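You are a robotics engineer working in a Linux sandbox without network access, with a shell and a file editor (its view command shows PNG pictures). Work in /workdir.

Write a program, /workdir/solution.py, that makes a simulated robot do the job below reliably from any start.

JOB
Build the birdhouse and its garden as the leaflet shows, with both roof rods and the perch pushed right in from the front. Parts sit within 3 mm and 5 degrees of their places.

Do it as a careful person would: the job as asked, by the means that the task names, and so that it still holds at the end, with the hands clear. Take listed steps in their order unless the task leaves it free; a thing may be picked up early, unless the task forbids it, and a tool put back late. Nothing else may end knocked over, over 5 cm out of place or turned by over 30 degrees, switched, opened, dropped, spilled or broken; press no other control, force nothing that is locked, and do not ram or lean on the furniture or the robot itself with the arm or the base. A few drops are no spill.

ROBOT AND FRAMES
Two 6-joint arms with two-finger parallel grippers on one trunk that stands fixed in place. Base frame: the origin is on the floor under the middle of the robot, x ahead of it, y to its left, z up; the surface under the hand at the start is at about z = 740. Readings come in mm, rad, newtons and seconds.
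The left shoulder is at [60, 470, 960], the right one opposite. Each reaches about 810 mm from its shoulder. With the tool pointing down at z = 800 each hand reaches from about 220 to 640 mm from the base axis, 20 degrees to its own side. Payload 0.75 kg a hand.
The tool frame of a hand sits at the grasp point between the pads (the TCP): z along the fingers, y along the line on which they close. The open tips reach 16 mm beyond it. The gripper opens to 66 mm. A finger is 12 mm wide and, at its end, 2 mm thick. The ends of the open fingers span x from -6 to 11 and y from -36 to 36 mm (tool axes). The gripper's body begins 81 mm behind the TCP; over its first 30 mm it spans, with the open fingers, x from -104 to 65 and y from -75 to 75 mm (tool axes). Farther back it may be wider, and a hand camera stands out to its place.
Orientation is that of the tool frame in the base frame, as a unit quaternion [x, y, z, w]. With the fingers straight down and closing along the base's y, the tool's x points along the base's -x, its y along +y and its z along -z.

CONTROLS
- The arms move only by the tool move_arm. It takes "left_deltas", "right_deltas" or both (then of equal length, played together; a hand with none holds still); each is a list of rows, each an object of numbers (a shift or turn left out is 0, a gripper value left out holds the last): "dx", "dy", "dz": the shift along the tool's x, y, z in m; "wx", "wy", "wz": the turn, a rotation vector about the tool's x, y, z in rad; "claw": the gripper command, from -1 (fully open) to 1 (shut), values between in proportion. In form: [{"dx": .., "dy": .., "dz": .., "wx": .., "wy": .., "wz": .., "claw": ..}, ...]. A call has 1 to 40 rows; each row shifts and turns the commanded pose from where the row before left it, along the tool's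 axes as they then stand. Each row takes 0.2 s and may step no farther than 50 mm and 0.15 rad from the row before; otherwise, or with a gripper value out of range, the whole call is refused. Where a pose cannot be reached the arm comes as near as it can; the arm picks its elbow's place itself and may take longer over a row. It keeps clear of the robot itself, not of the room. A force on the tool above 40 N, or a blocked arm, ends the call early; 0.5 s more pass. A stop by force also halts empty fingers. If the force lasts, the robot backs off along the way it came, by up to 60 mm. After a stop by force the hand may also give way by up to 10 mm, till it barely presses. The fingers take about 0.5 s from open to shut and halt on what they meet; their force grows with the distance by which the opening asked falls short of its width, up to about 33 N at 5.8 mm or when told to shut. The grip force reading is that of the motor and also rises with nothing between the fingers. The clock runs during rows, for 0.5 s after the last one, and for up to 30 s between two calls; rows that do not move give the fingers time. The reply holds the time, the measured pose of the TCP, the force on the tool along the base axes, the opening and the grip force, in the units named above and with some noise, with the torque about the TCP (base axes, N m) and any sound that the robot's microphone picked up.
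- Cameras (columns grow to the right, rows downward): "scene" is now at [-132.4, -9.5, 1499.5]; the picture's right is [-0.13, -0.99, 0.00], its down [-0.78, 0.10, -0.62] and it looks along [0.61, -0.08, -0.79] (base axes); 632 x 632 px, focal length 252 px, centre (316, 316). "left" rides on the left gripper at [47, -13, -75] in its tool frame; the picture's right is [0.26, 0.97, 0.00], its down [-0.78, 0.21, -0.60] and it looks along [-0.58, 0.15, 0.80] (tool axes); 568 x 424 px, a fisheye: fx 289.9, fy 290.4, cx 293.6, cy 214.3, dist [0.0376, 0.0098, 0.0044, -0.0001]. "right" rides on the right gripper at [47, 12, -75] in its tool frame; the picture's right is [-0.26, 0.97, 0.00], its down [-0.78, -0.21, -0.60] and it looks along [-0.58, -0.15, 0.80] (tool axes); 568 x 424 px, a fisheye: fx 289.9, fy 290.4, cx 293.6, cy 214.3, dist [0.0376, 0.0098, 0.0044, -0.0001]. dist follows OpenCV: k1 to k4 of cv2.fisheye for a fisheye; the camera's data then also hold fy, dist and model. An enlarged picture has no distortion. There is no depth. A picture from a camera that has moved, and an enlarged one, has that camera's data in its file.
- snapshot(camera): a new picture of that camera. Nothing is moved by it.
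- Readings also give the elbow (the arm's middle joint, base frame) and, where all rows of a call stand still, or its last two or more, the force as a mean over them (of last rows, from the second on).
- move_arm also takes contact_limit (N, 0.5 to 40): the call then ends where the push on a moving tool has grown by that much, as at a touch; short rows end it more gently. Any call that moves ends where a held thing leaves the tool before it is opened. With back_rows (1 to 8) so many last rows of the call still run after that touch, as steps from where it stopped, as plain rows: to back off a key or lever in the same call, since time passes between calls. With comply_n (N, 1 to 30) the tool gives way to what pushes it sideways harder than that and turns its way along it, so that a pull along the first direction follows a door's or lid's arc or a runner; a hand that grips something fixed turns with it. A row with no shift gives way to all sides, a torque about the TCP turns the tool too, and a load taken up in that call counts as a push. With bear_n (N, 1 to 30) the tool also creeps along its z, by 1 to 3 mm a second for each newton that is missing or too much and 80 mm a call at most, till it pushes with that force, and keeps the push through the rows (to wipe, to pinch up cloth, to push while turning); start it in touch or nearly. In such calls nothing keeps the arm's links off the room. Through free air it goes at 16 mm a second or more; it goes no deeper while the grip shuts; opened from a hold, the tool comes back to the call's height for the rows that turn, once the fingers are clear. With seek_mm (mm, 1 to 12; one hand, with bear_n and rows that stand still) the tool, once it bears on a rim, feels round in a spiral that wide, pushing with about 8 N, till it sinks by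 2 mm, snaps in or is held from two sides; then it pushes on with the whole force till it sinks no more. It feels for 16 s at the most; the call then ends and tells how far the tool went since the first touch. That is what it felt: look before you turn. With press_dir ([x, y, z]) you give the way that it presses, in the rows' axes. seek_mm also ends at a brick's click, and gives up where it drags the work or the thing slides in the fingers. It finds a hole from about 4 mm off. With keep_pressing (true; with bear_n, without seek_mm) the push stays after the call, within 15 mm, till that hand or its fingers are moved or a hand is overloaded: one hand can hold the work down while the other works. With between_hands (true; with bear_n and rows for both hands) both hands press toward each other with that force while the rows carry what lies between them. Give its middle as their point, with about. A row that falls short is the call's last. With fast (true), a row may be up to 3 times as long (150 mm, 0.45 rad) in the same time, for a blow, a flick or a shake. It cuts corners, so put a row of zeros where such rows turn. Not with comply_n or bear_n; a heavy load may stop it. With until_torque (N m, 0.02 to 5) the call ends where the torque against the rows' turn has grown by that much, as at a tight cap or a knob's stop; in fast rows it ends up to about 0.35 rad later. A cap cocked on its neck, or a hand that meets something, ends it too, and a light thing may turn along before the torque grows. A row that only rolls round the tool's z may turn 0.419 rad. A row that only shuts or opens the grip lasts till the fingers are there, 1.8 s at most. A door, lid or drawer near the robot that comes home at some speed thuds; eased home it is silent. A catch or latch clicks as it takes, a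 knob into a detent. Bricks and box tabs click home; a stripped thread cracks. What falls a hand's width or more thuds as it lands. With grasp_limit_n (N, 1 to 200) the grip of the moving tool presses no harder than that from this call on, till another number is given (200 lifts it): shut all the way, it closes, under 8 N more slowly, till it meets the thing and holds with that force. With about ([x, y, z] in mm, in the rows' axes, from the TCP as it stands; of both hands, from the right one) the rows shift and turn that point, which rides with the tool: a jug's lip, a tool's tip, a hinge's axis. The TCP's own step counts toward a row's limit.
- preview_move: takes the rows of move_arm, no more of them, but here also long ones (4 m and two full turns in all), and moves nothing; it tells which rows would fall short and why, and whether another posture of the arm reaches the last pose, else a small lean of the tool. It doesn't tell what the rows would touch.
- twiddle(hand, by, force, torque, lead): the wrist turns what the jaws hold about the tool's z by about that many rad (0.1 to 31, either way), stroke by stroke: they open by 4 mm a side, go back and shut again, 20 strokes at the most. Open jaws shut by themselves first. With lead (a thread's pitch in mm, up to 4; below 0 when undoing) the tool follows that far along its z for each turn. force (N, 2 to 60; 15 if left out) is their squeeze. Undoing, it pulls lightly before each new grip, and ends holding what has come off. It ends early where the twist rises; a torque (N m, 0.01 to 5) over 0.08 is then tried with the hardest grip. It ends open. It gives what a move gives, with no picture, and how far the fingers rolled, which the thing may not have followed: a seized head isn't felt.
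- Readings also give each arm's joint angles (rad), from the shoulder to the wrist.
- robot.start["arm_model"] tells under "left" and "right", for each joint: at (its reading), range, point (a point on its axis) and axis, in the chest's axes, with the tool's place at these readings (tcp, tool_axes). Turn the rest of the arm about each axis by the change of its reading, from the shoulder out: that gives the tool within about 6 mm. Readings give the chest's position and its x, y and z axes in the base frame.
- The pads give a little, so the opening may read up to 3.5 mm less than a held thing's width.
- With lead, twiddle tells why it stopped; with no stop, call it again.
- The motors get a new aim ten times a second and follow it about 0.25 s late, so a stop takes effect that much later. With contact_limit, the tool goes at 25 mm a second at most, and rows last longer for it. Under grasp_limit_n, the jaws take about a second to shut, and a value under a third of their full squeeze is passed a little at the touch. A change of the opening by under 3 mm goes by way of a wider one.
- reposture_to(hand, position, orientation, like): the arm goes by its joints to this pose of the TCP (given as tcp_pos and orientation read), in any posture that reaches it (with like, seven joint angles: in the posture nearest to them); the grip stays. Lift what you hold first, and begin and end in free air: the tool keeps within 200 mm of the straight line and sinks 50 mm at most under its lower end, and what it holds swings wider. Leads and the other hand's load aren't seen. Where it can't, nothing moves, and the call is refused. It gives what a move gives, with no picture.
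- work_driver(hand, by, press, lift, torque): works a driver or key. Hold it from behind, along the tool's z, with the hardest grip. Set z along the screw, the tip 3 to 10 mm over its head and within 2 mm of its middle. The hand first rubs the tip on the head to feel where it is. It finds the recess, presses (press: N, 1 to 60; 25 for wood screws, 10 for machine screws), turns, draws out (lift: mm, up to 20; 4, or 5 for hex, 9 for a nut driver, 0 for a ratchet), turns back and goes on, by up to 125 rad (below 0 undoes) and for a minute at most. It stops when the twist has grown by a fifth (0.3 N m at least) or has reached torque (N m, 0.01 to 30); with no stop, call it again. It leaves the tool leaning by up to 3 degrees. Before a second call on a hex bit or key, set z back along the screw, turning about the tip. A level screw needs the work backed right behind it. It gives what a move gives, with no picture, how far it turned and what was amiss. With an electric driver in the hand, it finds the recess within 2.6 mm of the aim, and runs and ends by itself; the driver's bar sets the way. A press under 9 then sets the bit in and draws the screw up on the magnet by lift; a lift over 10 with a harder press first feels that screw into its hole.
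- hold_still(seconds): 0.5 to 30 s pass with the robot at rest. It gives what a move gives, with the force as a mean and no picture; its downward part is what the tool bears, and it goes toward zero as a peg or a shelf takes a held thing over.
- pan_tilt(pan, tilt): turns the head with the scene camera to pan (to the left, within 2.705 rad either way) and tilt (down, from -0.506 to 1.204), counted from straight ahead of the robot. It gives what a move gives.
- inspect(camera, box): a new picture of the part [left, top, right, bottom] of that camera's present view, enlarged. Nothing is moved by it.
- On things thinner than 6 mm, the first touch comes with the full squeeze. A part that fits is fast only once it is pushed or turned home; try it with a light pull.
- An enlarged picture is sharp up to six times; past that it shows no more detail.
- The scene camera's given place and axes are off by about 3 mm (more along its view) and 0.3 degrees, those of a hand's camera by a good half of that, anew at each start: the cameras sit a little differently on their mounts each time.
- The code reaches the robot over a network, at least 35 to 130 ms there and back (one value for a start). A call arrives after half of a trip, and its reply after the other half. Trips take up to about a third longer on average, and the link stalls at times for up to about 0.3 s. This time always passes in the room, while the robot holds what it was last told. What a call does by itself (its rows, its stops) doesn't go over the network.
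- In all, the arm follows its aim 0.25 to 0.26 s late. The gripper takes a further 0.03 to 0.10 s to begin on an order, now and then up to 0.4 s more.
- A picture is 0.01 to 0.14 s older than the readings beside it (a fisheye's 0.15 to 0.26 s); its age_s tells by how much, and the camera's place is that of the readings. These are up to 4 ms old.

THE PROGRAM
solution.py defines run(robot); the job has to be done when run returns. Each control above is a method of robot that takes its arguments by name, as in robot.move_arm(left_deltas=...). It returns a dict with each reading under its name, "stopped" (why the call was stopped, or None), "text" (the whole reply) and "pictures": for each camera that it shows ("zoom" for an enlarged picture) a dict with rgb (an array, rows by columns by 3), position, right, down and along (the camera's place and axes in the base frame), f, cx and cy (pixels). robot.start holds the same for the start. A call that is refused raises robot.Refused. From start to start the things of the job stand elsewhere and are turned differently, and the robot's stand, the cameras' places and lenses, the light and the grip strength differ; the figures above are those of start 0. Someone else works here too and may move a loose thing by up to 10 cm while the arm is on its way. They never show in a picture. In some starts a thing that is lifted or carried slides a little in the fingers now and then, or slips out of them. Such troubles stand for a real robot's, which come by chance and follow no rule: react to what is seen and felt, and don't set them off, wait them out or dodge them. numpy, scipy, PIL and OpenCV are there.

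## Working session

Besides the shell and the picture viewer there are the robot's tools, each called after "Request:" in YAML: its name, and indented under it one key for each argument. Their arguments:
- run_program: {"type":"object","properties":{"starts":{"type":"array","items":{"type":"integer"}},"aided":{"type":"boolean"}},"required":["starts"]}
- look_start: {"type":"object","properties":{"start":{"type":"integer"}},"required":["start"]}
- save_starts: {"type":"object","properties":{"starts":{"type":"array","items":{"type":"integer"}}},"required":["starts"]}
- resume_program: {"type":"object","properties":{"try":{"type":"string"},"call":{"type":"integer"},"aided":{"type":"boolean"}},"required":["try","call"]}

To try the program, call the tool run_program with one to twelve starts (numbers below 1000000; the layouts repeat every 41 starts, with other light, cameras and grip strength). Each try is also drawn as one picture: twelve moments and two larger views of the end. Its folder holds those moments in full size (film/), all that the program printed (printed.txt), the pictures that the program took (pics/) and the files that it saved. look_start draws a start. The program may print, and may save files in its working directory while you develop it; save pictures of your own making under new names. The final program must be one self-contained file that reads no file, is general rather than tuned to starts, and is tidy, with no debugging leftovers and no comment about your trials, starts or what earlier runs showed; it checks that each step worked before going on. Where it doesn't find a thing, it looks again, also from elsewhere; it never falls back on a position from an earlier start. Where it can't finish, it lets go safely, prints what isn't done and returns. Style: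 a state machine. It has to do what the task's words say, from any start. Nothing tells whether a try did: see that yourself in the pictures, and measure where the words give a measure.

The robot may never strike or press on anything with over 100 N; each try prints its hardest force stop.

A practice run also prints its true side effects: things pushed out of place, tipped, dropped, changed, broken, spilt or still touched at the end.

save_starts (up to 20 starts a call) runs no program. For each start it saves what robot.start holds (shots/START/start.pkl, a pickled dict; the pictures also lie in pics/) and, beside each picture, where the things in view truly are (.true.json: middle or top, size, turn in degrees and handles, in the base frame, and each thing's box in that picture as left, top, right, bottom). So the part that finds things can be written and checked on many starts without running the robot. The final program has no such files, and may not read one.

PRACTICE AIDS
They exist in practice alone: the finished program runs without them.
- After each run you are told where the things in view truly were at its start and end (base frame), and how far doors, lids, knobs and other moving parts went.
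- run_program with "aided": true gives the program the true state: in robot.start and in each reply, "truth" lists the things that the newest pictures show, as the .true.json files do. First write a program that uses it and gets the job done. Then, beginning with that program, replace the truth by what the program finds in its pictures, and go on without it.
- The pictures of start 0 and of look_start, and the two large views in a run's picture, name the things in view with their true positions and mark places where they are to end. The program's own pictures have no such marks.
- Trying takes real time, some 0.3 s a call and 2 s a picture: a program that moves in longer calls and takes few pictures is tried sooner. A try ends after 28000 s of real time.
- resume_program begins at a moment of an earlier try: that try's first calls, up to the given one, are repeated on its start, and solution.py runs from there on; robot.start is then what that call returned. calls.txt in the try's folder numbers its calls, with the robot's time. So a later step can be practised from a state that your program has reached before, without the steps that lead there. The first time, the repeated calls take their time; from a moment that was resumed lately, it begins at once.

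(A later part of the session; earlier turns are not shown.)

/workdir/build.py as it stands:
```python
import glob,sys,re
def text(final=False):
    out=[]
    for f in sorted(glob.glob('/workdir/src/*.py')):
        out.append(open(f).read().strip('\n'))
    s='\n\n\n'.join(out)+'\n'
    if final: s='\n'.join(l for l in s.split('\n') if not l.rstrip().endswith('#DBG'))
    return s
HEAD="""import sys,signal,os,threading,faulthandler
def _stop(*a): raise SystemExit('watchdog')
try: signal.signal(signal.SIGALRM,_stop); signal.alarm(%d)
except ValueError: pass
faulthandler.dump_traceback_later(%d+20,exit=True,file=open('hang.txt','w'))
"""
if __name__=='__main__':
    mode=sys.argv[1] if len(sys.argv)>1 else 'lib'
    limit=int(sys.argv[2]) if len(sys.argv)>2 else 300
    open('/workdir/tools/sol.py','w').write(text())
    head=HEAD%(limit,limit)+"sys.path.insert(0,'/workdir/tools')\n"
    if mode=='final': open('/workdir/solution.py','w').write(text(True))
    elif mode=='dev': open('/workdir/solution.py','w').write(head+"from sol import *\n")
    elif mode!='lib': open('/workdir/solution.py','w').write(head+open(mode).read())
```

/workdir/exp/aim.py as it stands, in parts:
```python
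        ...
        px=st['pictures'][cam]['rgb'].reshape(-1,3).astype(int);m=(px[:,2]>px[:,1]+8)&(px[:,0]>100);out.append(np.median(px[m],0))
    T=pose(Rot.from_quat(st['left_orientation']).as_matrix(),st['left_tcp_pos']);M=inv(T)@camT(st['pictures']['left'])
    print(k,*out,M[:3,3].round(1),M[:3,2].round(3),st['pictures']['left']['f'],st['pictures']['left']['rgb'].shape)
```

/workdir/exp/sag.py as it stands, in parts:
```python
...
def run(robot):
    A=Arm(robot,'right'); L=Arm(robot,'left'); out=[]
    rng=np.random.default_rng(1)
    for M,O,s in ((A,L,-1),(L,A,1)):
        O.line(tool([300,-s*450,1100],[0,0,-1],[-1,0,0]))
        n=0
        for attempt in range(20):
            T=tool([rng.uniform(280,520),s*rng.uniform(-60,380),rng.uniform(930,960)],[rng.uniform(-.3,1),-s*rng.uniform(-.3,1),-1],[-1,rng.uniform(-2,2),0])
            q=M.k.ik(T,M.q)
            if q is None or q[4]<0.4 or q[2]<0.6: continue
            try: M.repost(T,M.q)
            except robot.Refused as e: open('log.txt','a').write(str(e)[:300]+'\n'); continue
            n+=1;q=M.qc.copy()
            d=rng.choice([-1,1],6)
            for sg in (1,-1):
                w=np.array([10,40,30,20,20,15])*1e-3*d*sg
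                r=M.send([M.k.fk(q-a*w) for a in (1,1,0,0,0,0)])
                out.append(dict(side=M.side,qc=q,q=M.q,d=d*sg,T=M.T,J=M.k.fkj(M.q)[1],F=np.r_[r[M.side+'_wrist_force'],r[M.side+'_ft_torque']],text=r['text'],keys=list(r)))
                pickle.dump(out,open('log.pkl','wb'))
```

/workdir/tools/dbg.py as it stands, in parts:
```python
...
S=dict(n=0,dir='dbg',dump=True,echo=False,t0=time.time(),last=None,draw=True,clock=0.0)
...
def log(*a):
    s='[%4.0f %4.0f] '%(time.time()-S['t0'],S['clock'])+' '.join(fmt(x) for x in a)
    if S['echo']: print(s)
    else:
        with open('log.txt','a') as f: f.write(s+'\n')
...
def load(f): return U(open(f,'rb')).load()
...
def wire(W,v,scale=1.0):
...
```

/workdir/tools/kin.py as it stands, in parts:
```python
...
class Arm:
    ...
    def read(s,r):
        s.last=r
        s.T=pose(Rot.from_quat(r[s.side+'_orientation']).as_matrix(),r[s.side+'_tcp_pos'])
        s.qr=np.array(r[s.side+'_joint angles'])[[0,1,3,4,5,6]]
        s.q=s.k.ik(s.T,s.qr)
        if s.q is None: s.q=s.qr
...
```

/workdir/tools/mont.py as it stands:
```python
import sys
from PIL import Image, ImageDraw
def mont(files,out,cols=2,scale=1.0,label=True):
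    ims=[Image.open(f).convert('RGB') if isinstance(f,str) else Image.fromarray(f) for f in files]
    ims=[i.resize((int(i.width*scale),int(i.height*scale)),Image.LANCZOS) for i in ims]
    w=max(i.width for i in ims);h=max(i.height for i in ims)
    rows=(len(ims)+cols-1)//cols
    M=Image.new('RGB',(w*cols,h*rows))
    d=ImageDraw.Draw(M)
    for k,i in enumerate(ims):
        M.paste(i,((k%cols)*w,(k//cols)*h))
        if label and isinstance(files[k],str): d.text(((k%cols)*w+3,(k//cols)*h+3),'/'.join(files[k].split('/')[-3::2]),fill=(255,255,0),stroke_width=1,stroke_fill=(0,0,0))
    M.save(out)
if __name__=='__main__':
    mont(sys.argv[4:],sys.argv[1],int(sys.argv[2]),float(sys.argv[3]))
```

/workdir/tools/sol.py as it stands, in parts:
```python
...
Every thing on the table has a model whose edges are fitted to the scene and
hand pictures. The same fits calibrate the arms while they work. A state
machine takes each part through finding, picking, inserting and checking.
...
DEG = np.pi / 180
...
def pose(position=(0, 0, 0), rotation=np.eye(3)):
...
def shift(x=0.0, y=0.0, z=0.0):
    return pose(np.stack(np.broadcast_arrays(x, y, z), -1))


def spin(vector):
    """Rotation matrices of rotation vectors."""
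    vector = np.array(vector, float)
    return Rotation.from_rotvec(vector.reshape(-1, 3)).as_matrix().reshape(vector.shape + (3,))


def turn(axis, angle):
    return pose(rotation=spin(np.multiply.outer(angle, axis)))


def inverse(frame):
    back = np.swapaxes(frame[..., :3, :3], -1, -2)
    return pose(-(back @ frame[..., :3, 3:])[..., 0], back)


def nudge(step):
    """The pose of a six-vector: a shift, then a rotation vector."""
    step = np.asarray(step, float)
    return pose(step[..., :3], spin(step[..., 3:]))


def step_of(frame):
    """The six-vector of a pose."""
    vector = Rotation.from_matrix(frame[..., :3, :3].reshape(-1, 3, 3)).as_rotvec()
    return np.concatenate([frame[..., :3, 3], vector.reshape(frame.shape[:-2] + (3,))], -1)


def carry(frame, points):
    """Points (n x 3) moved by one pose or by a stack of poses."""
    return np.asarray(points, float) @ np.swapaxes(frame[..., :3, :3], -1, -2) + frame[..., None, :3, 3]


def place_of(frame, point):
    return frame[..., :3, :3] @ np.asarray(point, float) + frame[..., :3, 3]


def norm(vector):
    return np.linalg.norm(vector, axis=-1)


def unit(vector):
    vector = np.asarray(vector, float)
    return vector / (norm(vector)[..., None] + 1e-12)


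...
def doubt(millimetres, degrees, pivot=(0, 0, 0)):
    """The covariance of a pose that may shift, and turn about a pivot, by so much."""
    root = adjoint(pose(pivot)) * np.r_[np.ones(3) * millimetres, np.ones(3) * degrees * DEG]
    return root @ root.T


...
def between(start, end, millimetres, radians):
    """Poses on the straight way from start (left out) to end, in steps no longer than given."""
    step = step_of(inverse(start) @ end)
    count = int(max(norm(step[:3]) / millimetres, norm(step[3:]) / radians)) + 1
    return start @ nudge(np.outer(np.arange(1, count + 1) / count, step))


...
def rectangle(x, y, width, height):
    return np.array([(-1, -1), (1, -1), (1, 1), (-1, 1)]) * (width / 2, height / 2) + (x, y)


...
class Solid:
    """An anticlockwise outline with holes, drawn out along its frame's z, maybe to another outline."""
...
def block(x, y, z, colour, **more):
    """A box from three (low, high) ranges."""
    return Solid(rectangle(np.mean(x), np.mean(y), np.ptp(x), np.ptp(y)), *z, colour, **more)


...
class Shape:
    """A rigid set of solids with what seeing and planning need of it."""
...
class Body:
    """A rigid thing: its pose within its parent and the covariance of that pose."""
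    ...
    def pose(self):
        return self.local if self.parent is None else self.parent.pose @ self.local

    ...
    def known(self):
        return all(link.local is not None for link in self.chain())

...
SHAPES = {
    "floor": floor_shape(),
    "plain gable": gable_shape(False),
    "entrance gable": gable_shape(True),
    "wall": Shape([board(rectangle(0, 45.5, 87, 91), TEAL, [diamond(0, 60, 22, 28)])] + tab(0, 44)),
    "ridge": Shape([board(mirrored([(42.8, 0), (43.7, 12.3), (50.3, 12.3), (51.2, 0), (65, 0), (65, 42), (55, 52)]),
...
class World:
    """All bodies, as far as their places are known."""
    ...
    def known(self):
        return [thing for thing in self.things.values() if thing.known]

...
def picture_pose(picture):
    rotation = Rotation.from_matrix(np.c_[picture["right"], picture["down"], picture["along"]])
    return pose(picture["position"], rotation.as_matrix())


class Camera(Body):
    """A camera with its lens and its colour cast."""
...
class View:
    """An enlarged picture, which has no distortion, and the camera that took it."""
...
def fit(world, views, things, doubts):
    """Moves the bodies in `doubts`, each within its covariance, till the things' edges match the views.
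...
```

View /workdir/v/a.png

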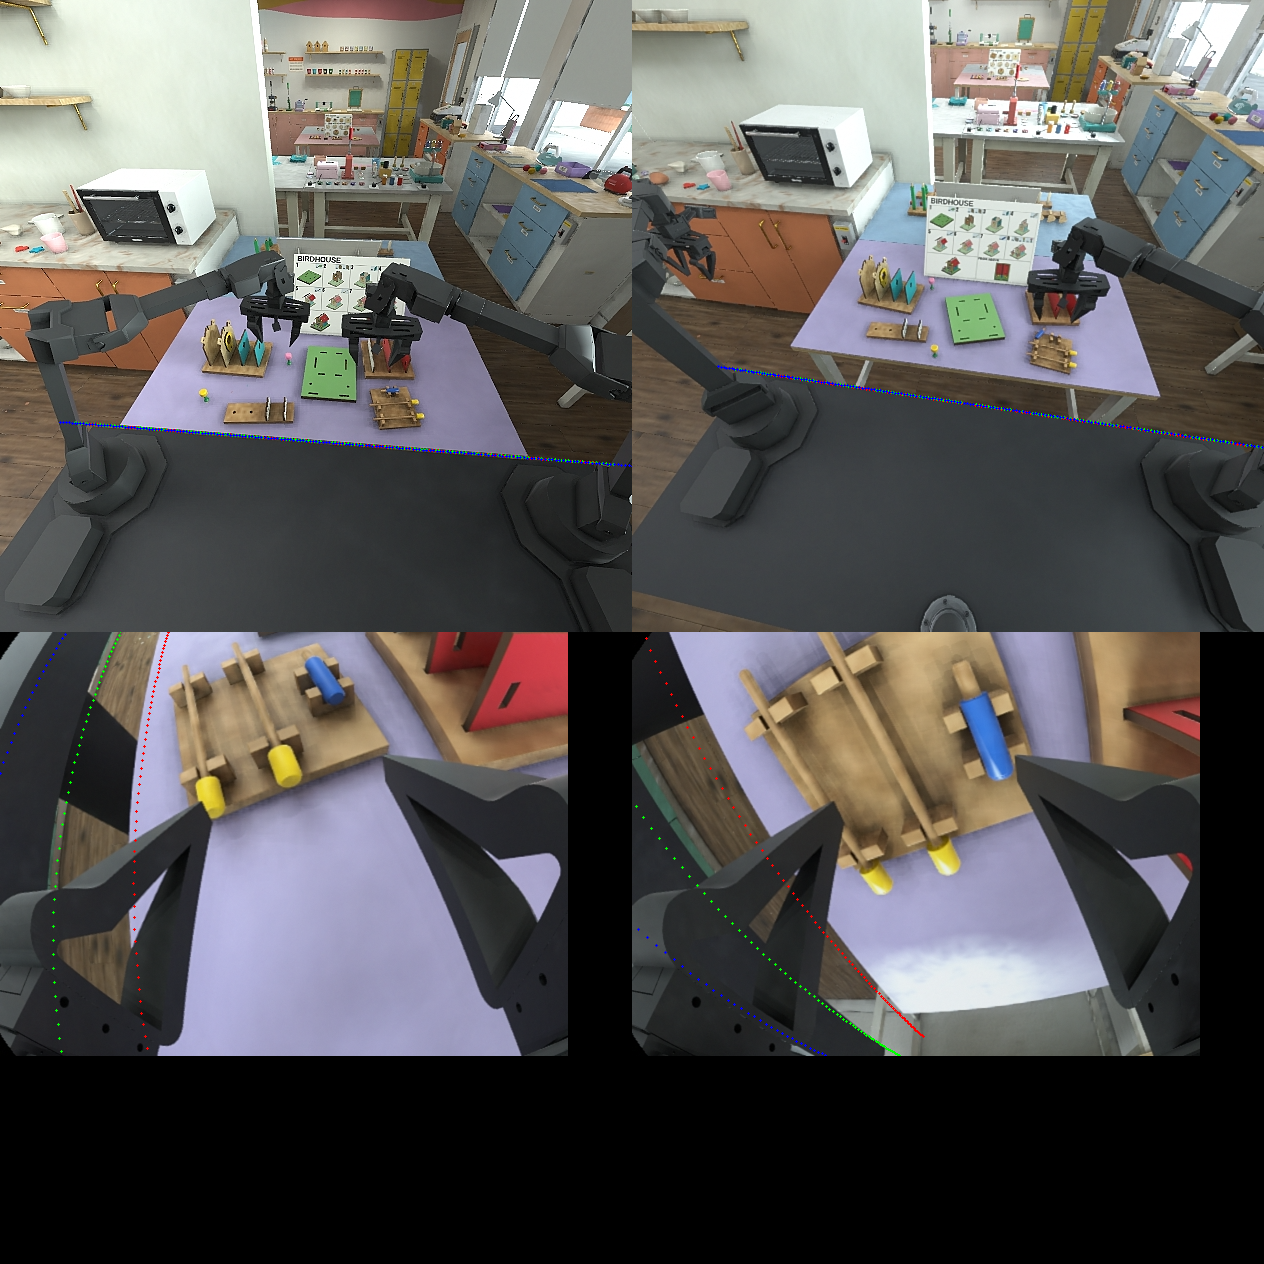

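```bash
cd /workdir && cat > src/e_arm.py <<'EOF'
# ---------------------------------------------------------------- the arms

UPPER_ARM, FOREARM, HAND = np.array([59.55, 0, 300]), 300.0, 199.7
JOINT_LOW = np.array([-2.2, -1.75, 0.36, -2.98, -1.77, -2.98])
JOINT_HIGH = np.array([2.2, 1.17, 2.85, 2.98, 1.95, 2.98])
SAG = np.array([0, 2.8, 2.3, 11, 6, 45]) / 1000
FRICTION = np.array([2.3, 5.5, 5.5, 2.2, 2.8, 2.0]) / 1000
LOAD_FRICTION = np.array([0, 1.15, 0, 0, 0, 0]) / 1000
WIDEST = 66.0
# The spread of the joints' zeros, of their bending under load, and of the shoulder's and the camera's places.
TUNING_SPREAD = np.r_[[2.5 * DEG] * 6, 0.002, 0.002, 0.01, 0.01, [4] * 3, [0.25 * DEG] * 3, [1.8] * 3, [0.17 * DEG] * 3]
MODEL_DOUBT = doubt(0.8, 0.25)

SHAPES.update({
    "platform": Shape([block((120, 200), (-600, 600), (785, 830), ROBOT)], 20),
    "upper arm": Shape([block((-25, 25), (-52, 52), (0, 325), ROBOT), block((0, 85), (-52, 52), (275, 325), ROBOT)], 20),
    "forearm": Shape([block((-25, 25), (-52, 52), (-25, 90), ROBOT), block((-25, 25), (-32, 32), (90, 215), ROBOT)], 10),
    "wrist": Shape([block((-22, 22), (-32, 32), (-90, 18), ROBOT)], 10),
    "palm": Shape([block((-36, 36), (-36, 36), (-212, -100), ROBOT), block((-30, 32), (-76, 76), (-100, -72), ROBOT),
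                   block((30, 66), (-32, 32), (-112, -70), ROBOT), block((-106, -30), (-26, 26), (-155, -84), ROBOT)], 6),
    "finger": Shape([
        Solid(rectangle(2.5, 4.8, 19, 9.6), 0, 16.3, ROBOT, top=rectangle(4.4, 1.1, 11, 2.2)),
        Solid(rectangle(1.5, 11.5, 44, 20), -30, 0, ROBOT, top=rectangle(2.5, 4.8, 19, 9.6)),
        Solid(rectangle(1, 14, 58, 24), -47, -30, ROBOT, top=rectangle(1.5, 11.5, 44, 20)),
        Solid(rectangle(1, 14, 58, 24), -72, -47, ROBOT)], 3),
})


class Setback(Exception):
    """A step did not work out."""


def link_frames(joints):
    """Frames of the upper arm, forearm, wrist and tool, from the shoulder."""
    q = np.moveaxis(joints, -1, 0)
    upper = turn(Z, q[0]) @ turn(Y, q[1])
    fore = upper @ pose(UPPER_ARM) @ turn(Y, q[2])
    wrist = fore @ shift(z=FOREARM) @ turn(Z, q[3])
    return upper, fore, wrist, wrist @ turn(Y, q[4]) @ turn(Z, q[5]) @ shift(z=HAND)


def joint_loads(joints):
    """The torque of the arm's weight on each joint, in N m."""
    upper, fore, wrist, tool = (frame[..., :3, :3] for frame in link_frames(joints))
    hand = 0.755 * tool @ Z
    lower = hand + 3.4 * fore @ Z
    whole = lower + 5.9 * upper @ unit(UPPER_ARM)
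    pairs = [(0 * whole, whole), (upper @ Y, whole), (fore @ Y, lower), (fore @ Z, hand), (wrist @ Y, hand),
             (tool @ Z, -0.1 * tool @ X)]
    return np.stack([axis[..., 1] * lever[..., 0] - axis[..., 0] * lever[..., 1] for axis, lever in pairs], -1)


def joints_for(tool, flip):
    """Joint angles for tool poses seen from the shoulder; flip is the sign of the wrist's bend."""
    wrist = place_of(tool, -HAND * Z)
    length, kink = norm(UPPER_ARM), np.arctan2(UPPER_ARM[0], UPPER_ARM[2])
    bend = np.arccos(np.clip(((wrist ** 2).sum(-1) - length ** 2 - FOREARM ** 2) / (2 * length * FOREARM), -1, 1))
    lean = (np.arctan2(norm(wrist[..., :2]), wrist[..., 2])
            - np.arctan2(FOREARM * np.sin(bend), length + FOREARM * np.cos(bend)))
    waist = np.arctan2(wrist[..., 1], wrist[..., 0])
    rest = turn(Y, -lean - bend) @ turn(Z, -waist) @ tool
    return np.stack([waist, lean - kink, bend + kink, np.arctan2(flip * rest[..., 1, 2], flip * rest[..., 0, 2]),
                     flip * np.arccos(np.clip(rest[..., 2, 2], -1, 1)),
                     np.arctan2(flip * rest[..., 2, 1], -flip * rest[..., 2, 0])], -1)


def within_limits(joints):
    return ((joints > JOINT_LOW) & (joints < JOINT_HIGH)).all(-1)


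class Arm:
    """One arm: where its hand truly is, as learnt from its camera, and how to get it somewhere."""

    def __init__(self, robot, side):
        self.robot, self.side = robot, side
        self.sign = 1 if side == "left" else -1
        self.shoulder = shift(60, 470 * self.sign, 960)
        self.joint_signs = np.array([-self.sign, 1, 1, -self.sign, 1, -self.sign])
        self.tuning, self.tuning_root = np.zeros(len(TUNING_SPREAD)), np.diag(TUNING_SPREAD)
        self.sightings, self.leftovers = [], np.zeros((0, 6))
        self.hand = Body(side + " hand", SHAPES["palm"])
        self.limbs = [Body(name, SHAPES[name]) for name in ("upper arm", "forearm", "wrist")] + [self.hand]
        self.fingers = [Body("finger", SHAPES["finger"], self.hand) for _ in range(2)]
        self.held = self.other = None
        self.read(robot.start)
        picture = robot.start["pictures"][side]
        self.mount = inverse(self.reading) @ picture_pose(picture)
        self.camera = Camera(side, picture, self.hand, self.mount)
        self.command = self.joints - SAG * joint_loads(self.joints)
        self.ways = np.ones(6)

    def read(self, reply):
        side = self.side
        self.reading = pose(reply[side + "_tcp_pos"], Rotation.from_quat(reply[side + "_orientation"]).as_matrix())
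        self.gap = reply[side + "_finger_gap"]
        self.force = np.array(reply.get(side + "_mean force", reply[side + "_wrist_force"]))  #DBG
        self.refine(np.delete(reply[side + "_joint angles"], 2) * self.joint_signs)

    def refine(self, joints):
        """Sharpens the coarse joint readings by the reading of the tool's pose."""
        weights = np.r_[[5.0] * 3, [800] * 3]
        trials = joints + np.vstack([np.zeros(6), np.eye(6)]) * 5e-4
        errors = step_of(inverse(self.reading) @ self.shoulder @ link_frames(trials)[3]) * weights
        slopes = (errors[1:] - errors[0]).T
        self.joints = joints - 5e-4 * np.linalg.solve(slopes.T @ slopes + np.eye(6), slopes.T @ errors[0])
        self.place_links()

    def place_links(self):
        for limb, frame in zip(self.limbs, self.frames(self.joints)):
            limb.local = frame
        self.hand.local = self.hand.local @ self.trim(self.joints)
        for finger, frame in zip(self.fingers, finger_frames(self.gap)):
            finger.local = frame

    @property
    def flip(self):
        return 1 if self.joints[4] >= 0 else -1

    def bending(self, joints, tuning):
        """What the true joint angles have over their readings."""
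        bend = np.zeros(tuning.shape[:-1] + (6,))
        bend[..., 1:5] = tuning[..., 6:10]
        return tuning[..., :6] + bend * joint_loads(joints)

    def frames(self, joints, tuning=None):
        tuning = self.tuning if tuning is None else tuning
        shoulder = self.shoulder @ nudge(tuning[..., 10:16])
        return [shoulder @ frame for frame in link_frames(joints + self.bending(joints, tuning))]

    def trim(self, joints):
        """What the tuned model left unexplained in nearby postures."""
        postures = np.array([sighting[0] for sighting in self.sightings]).reshape(-1, 6)
        weights = (norm(joints[..., None, :] - postures) / 0.4 + 1e-3) ** -4
        return nudge(weights @ self.leftovers / (weights.sum(-1, keepdims=True) + 1))

    def tool(self, joints):
        return self.frames(joints)[3] @ self.trim(joints)

    def solve(self, poses, flip, rounds=2):
        """The joint readings at which the hand truly has these poses."""
        poses = inverse(self.shoulder @ nudge(self.tuning[10:16])) @ poses
        joints = joints_for(poses, flip) - self.tuning[:6]
        for _ in range(rounds):
            joints = joints_for(poses @ inverse(self.trim(joints)), flip) - self.bending(joints, self.tuning)
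        return joints

    def camera_errors(self, joints, seen):
        """How far the model's camera lies from where it was seen, and the slopes of that by the tuning."""
        trials = (self.tuning + np.vstack([0 * TUNING_SPREAD, np.diag(TUNING_SPREAD)]) / 100)[:, None]
        errors = step_of(self.camera.local @ inverse(seen) @ self.frames(joints, trials)[3] @ self.mount
                         @ nudge(trials[..., 16:]) @ inverse(self.camera.local))
        return errors[0], np.moveaxis(errors[1:] - errors[0], 0, -1) * 100 / TUNING_SPREAD

    def hand_doubt(self):
        root = self.camera_errors(self.joints[None], self.camera.pose)[1][0] @ self.tuning_root
        return root @ root.T + 2 * MODEL_DOUBT

    def learn(self):
        """Retunes the model after the hand's pose has been fitted to pictures."""
        self.sightings = [sighting for sighting in self.sightings if norm(sighting[0] - self.joints) > 0.2]
        self.sightings.append((self.joints, self.camera.pose,
                               np.linalg.cholesky(np.linalg.inv(4 * self.hand.covariance + MODEL_DOUBT)).T))
        note("row", "sightings", (self.side, self.joints, self.camera.pose, self.hand.covariance, self.mount))  #DBG
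        joints, seen, weights = (np.array(column) for column in zip(*self.sightings))
        for _ in range(3):
            errors, slopes = self.camera_errors(joints, seen)
            errors, slopes = weights @ errors[..., None], weights @ slopes
            trust = (1 + (errors ** 2).sum(1, keepdims=True) / 15) ** -0.5 if len(joints) > 4 else 1
            errors, slopes = (errors * trust).ravel(), (slopes * trust).reshape(-1, len(self.tuning))
            covariance = np.linalg.inv(slopes.T @ slopes + np.diag(TUNING_SPREAD ** -2))
            self.tuning = self.tuning - covariance @ (slopes.T @ errors + self.tuning / TUNING_SPREAD ** 2)
        self.tuning_root = np.linalg.cholesky((covariance + covariance.T) / 2)
        mount = self.mount @ nudge(self.tuning[16:])
        if self.held is not None:
            self.held.local = mount @ inverse(self.camera.local) @ self.held.local
        self.camera.local = mount
        self.leftovers = step_of(inverse(self.frames(joints)[3]) @ seen @ inverse(mount))
        log("  learn", self.side, len(joints), "left over", self.leftovers[-1, :3], self.leftovers[-1, 3:] / DEG)  #DBG
        self.place_links()

    def play(self, steps, **options):
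        """Sends rows of steps, each maybe with a gripper command, and reads both arms."""
        keys = ("dx", "dy", "dz", "wx", "wy", "wz", "claw")
        rows = [dict(zip(keys, map(float, (*step[:3] / 1000, *step[3:])))) for step in steps]
        reply = self.robot.move_arm(**{self.side + "_deltas": rows}, **options)
        note("clock", reply["clock"])  #DBG
        self.read(reply)
        self.other.read(reply)
        note("reply", reply)  #DBG
        if reply["stopped"]:
            self.command = self.joints - SAG * joint_loads(self.joints)
            raise Setback(f"the {self.side} arm was stopped: {reply['stopped']}")

    def grip(self, gap, **options):
        self.play([np.r_[np.zeros(6), 1 - 2 * min(gap, WIDEST) / WIDEST]] * 2, **options)

    def follow(self, path, free=True):
        """Goes through rows of joint readings, leading each joint by its sag and friction.

        The lead against friction is taken back at the end, so that the arm rests without creeping.
        What a move through free air misses its goal by is allowed for in the next ones.
        """
        for rows in np.array_split(path, len(path) // 34 + 1):
            loads = joint_loads(rows)
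            ways = np.clip(np.diff(rows, axis=0, prepend=self.joints[None]) / 3e-4, -1, 1)
            commands = rows - SAG * loads + ways * (FRICTION + LOAD_FRICTION * np.abs(loads))
            commands = np.vstack([self.command, commands, commands[-1], rows[-1] - SAG * loads[-1]])
            tools = link_frames(commands)[3]
            self.command, self.ways = commands[-1], np.where(ways[-1] < 0, -1, 1)
            started = self.joints  #DBG
            self.play([*step_of(inverse(tools[:-1]) @ tools[1:]), np.zeros(6)])
            note("row", "moves", (self.side, started, rows, ways[-1], self.joints, free, self.force))  #DBG
            if np.abs(self.joints - rows[-1]).max() > 0.6:
                self.reposture(rows[-1])
            elif free:
                self.command = self.command + 0.8 * (self.joints - rows[-1])

    def reposture(self, joints):
        """Has the robot take up a posture that it did not keep to while following the tool's poses."""
        command = joints - SAG * joint_loads(joints)
        goal = self.shoulder @ link_frames(command)[3]
        log("  REPOSTURE", self.joints, joints)  #DBG
        try:
            self.read(self.robot.reposture_to(
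                hand=self.side, position=goal[:3, 3].tolist(), like=np.insert(command * self.joint_signs, 2, 0).tolist(),
                orientation=Rotation.from_matrix(goal[:3, :3]).as_quat().tolist()))
            self.command = command
        except self.robot.Refused as refusal:
            self.command = self.joints - SAG * joint_loads(self.joints)
            raise Setback(f"the {self.side} arm cannot change its posture: {refusal}") from refusal

    def paced(self, corners, speed):
        """Rows along joint-space corners that start and end gently; speed is in mm a row."""
        corners = np.vstack([self.joints, corners])
        dense = np.vstack([corners[:1]] + [np.linspace(a, b, 13)[1:] for a, b in zip(corners, corners[1:])])
        tools = link_frames(dense)[3]
        steps = step_of(inverse(tools[:-1]) @ tools[1:])
        effort = np.maximum.reduce([norm(steps[:, :3]), 290 * norm(steps[:, 3:]), 200 * np.abs(np.diff(dense, axis=0)).max(1)])
        progress = np.r_[0, np.cumsum(effort + 1e-9)]
        count = int(progress[-1] / speed) + (3 if progress[-1] > speed else 1)
        strides = np.minimum(np.minimum(np.arange(count) + 1, count - np.arange(count)), 3)
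        marks = np.cumsum(strides) / strides.sum() * progress[-1]
        return np.stack([np.interp(marks, progress, column) for column in dense.T], 1)

    def track(self, poses):
        """Joint readings along poses that go on from the present posture."""
        both = np.stack([self.solve(poses, 1), self.solve(poses, -1)], 1)
        path = [self.joints]
        for pair in both:
            path.append(pair[np.argmin(norm(pair - path[-1]))])
        path = np.array(path)
        if np.abs(np.diff(path, axis=0)).max() > 0.7 or ((path < JOINT_LOW - 0.05) | (path > JOINT_HIGH + 0.05))[1:].any():
            raise Setback(f"the {self.side} hand cannot get there in a straight line")
        return path[1:]

    def glide(self, *goals, speed=16, free=True):
        """Takes the hand in straight lines through true poses."""
        poses = np.concatenate([between(a, b, 8, 0.04) for a, b in zip((self.hand.pose, *goals), goals)])
        self.follow(self.paced(self.track(poses), speed), free)

    def arrive(self, goal, run_up=1.0, free=True):
        """A short move whose joints all end in the directions of the move before, which makes it repeat well."""
        joints = self.track(goal[None])[0]
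        start = joints - self.ways * np.maximum(self.ways * (joints - self.joints), run_up * np.array([3, 4, 4, 7, 7, 7]) / 1000)
        self.follow(np.array([start, (start + joints) / 2, joints]), free)

    def settle(self, goal, points, tolerance, tries=5):
        """Arrives again and again till these points of the tool's frame are within the tolerance."""
        for _ in range(tries):
            error = norm(carry(goal, points) - carry(self.hand.pose, points)).max()
            log("  settle", (carry(self.hand.pose, points) - carry(goal, points)).mean(0), error)  #DBG
            if error < tolerance:
                return
            self.arrive(goal)


def finger_frames(gap):
    return [turn(Z, angle) @ shift(y=gap / 2) for angle in (0, np.pi)]
EOF
cat >> tools/dbg.py <<'EOF'
_note=note
def note(what,*a):
    if what=='reply':
        for l in a[0]['text'].split('\n'):
            if l.strip() and not l.startswith(('left_','right_','clock','chest','head pan','left joints','right joints')): log('  SAYS',l[:300])
    else: _note(what,*a)
EOF
python3 - <<'EOF'
p='/workdir/src/a_geometry.py';s=open(p).read()
s=s.replace('''    return pose(rotation=spin(np.multiply.outer(angle, axis)))
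''','''    """Turns about one unit axis."""
    cross, angle = np.cross(np.eye(3), axis), np.asarray(angle, float)[..., None, None]
    return pose(rotation=np.eye(3) + np.sin(angle) * cross + (1 - np.cos(angle)) * (cross @ cross))
''')
open(p,'w').write(s)
EOF
cat > exp/t4.py <<'EOF'
import sys,time; sys.path.insert(0,'tools')
from sol import *
import pickle,dbg
dbg.S.update(echo=True,dump=False,dir='/tmp/dbg')
from mont import mont
s=pickle.load(open('runs/011_start6/shots.pkl','rb'))
class R: start=pickle.load(open('shots/6/start.pkl','rb'))
st=R.start
print(turn(Z,0.1)[:2,:2])
W=World()
for n,(x,y,z,a) in {'floor':(455,2.7,758,-90.8),'wall holder':(497.4,329,740,-1.4),'roof holder':(526.4,-191.3,740,3.2),'garden holder':(290.5,205.6,740,5.3),'rod rest':(342.3,-195.8,740,8.9),'pink tulip':(484,148,748,0),'yellow tulip':(321,380,748,0),'perch':(385,-174,765,9),'leaflet':(640,-52,740,0)}.items():
    W[n].local=shift(x,y,z)@turn(Z,a*DEG)
cam=Camera('scene',st['pictures']['scene'],None,picture_pose(st['pictures']['scene']))
A=Arm(R,'right');L=Arm(R,'left');W.links=A.limbs+A.fingers
for a in (A,L): print(step_of(inverse(a.reading)@a.hand.pose)*[1,1,1,1e3,1e3,1e3],(a.solve(a.hand.pose,1)-a.joints)*1e3)
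ims=[];q0=A.joints
for i in (8,10,12):
    A.reading=s[i]['right'][0];A.refine(s[i]['right'][1]);v=View(s[i]['pic'],A.camera)
    C=A.hand_doubt();print(np.sqrt(np.diag(C))*[1,1,1,57,57,57])
    fit(W,[v],W.known(),{A.hand:C});P=A.camera.pose;A.learn();print(step_of(inverse(P)@A.camera.pose),(A.solve(A.hand.pose,1)-A.joints)*1e3,A.tuning/TUNING_SPREAD)
    ims.append(dbg.wire(W,v))
ims.append(dbg.wire(W,View(s[13]['pic'],cam)))
A.joints=q0;A.place_links();ims.append(dbg.wire(W,View(st['pictures']['scene'],cam),2)[400:1032,632:])
s7=pickle.load(open('runs/007_start6/shots.pkl','rb'));print([(i,e['tag'],e['cam'],e['box'] is not None) for i,e in enumerate(s7)])
mont(ims[1:],'v/a.png',2,1)
EOF
python3 build.py && timeout 120 python3 exp/t4.py
```

```text
[[ 1.  -0.1]
 [ 0.1  1. ]]
[ 0.17 -0.28 -0.14  0.83  0.4   0.78] [ 0.  0. -0. -0.  0.  0.]
[ 0.1  -0.11  0.02 -1.14  1.1   0.45] [ 0.  0.  0.  0. -0. -0.]
[19.81 19.77 21.36  3.37  3.47  3.86]
[   2    0]   fit 1 0.1s roof holder 39/97% rod rest 109/73% ridge 29/100% first roof panel 15/76% second roof panel 9/100% first rod 77/86% second rod 95/74% perch 37/71% | moved right hand 6.1mm 2.4d (1.7s)
[   2    0]   learn right 1 left over [ 0.03 -0.24  0.01] [-0.17  0.01 -0.04]
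[ 0. -0.  0. -0. -0. -0.] [ 0. -0. -0. -0. -0. -0.] [-0.35 -0.52  0.64  0.88 -0.55 -0.67 -0.14  0.08 -0.    0.   -0.19 -0.5  -0.11  0.17  0.09 -0.04 -0.24 -0.04  0.02  0.07  0.13  0.06]
[3.7  4.41 2.87 0.87 0.96 0.83]
[   3    0]   fit 2 0.1s floor 56/80% roof holder 33/85% rod rest 154/81% ridge 9/100% first roof panel 23/95% first rod 65/77% second rod 73/88% perch 50/67% | moved right hand 7.1mm 1.0d (2.2s)
[   3    0]   learn right 2 left over [-0.43  0.13 -0.12] [ 0.08  0.09 -0.08]
[-0. -0.  0. -0.  0.  0.] [-0.  0.  0. -0.  0.  0.] [-0.33 -0.26  0.12  0.93 -0.31 -0.71 -0.18  0.13  0.17  0.18 -1.1  -1.82 -0.65  0.07  0.22 -0.03  0.36  0.44 -0.44  0.06  0.01 -0.09]
[2.53 2.43 1.42 0.49 0.51 0.42]
[   3    0]   fit 3 0.1s rod rest 109/80% first rod 54/84% second rod 81/84% perch 61/84% | moved right hand 2.3mm 0.2d (1.0s)
[   3    0]   learn right 3 left over [ 0.05 -0.23  0.33] [0.02 0.01 0.08]
[ 0.  0. -0. -0.  0. -0.] [-0.  0.  0.  0.  0. -0.] [-0.27 -0.23 -0.02  0.99 -0.29 -0.66  0.08  0.25  0.17  0.2  -1.21 -1.99 -0.56 -0.13  0.13 -0.03 -0.23  0.73 -0.26 -0.13 -0.13 -0.13]
[(0, 'ridge_hand', 'right', False), (1, 'ridge', 'scene', True), (2, 'ridge_edge', 'scene', True), (3, 'roof_hand', 'right', False), (4, 'roof', 'scene', True), (5, 'roof_edge', 'scene', True), (6, 'perch_hand', 'right', False), (7, 'perch', 'scene', True), (8, 'perch_edge', 'scene', True), (9, 'rod_hand', 'right', False), (10, 'rod', 'scene', True), (11, 'rod_edge', 'scene', True), (12, 'grip', 'scene', True), (13, 'grip', 'scene', True), (14, 'grip', 'scene', True), (15, 'grip', 'scene', True)]
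```

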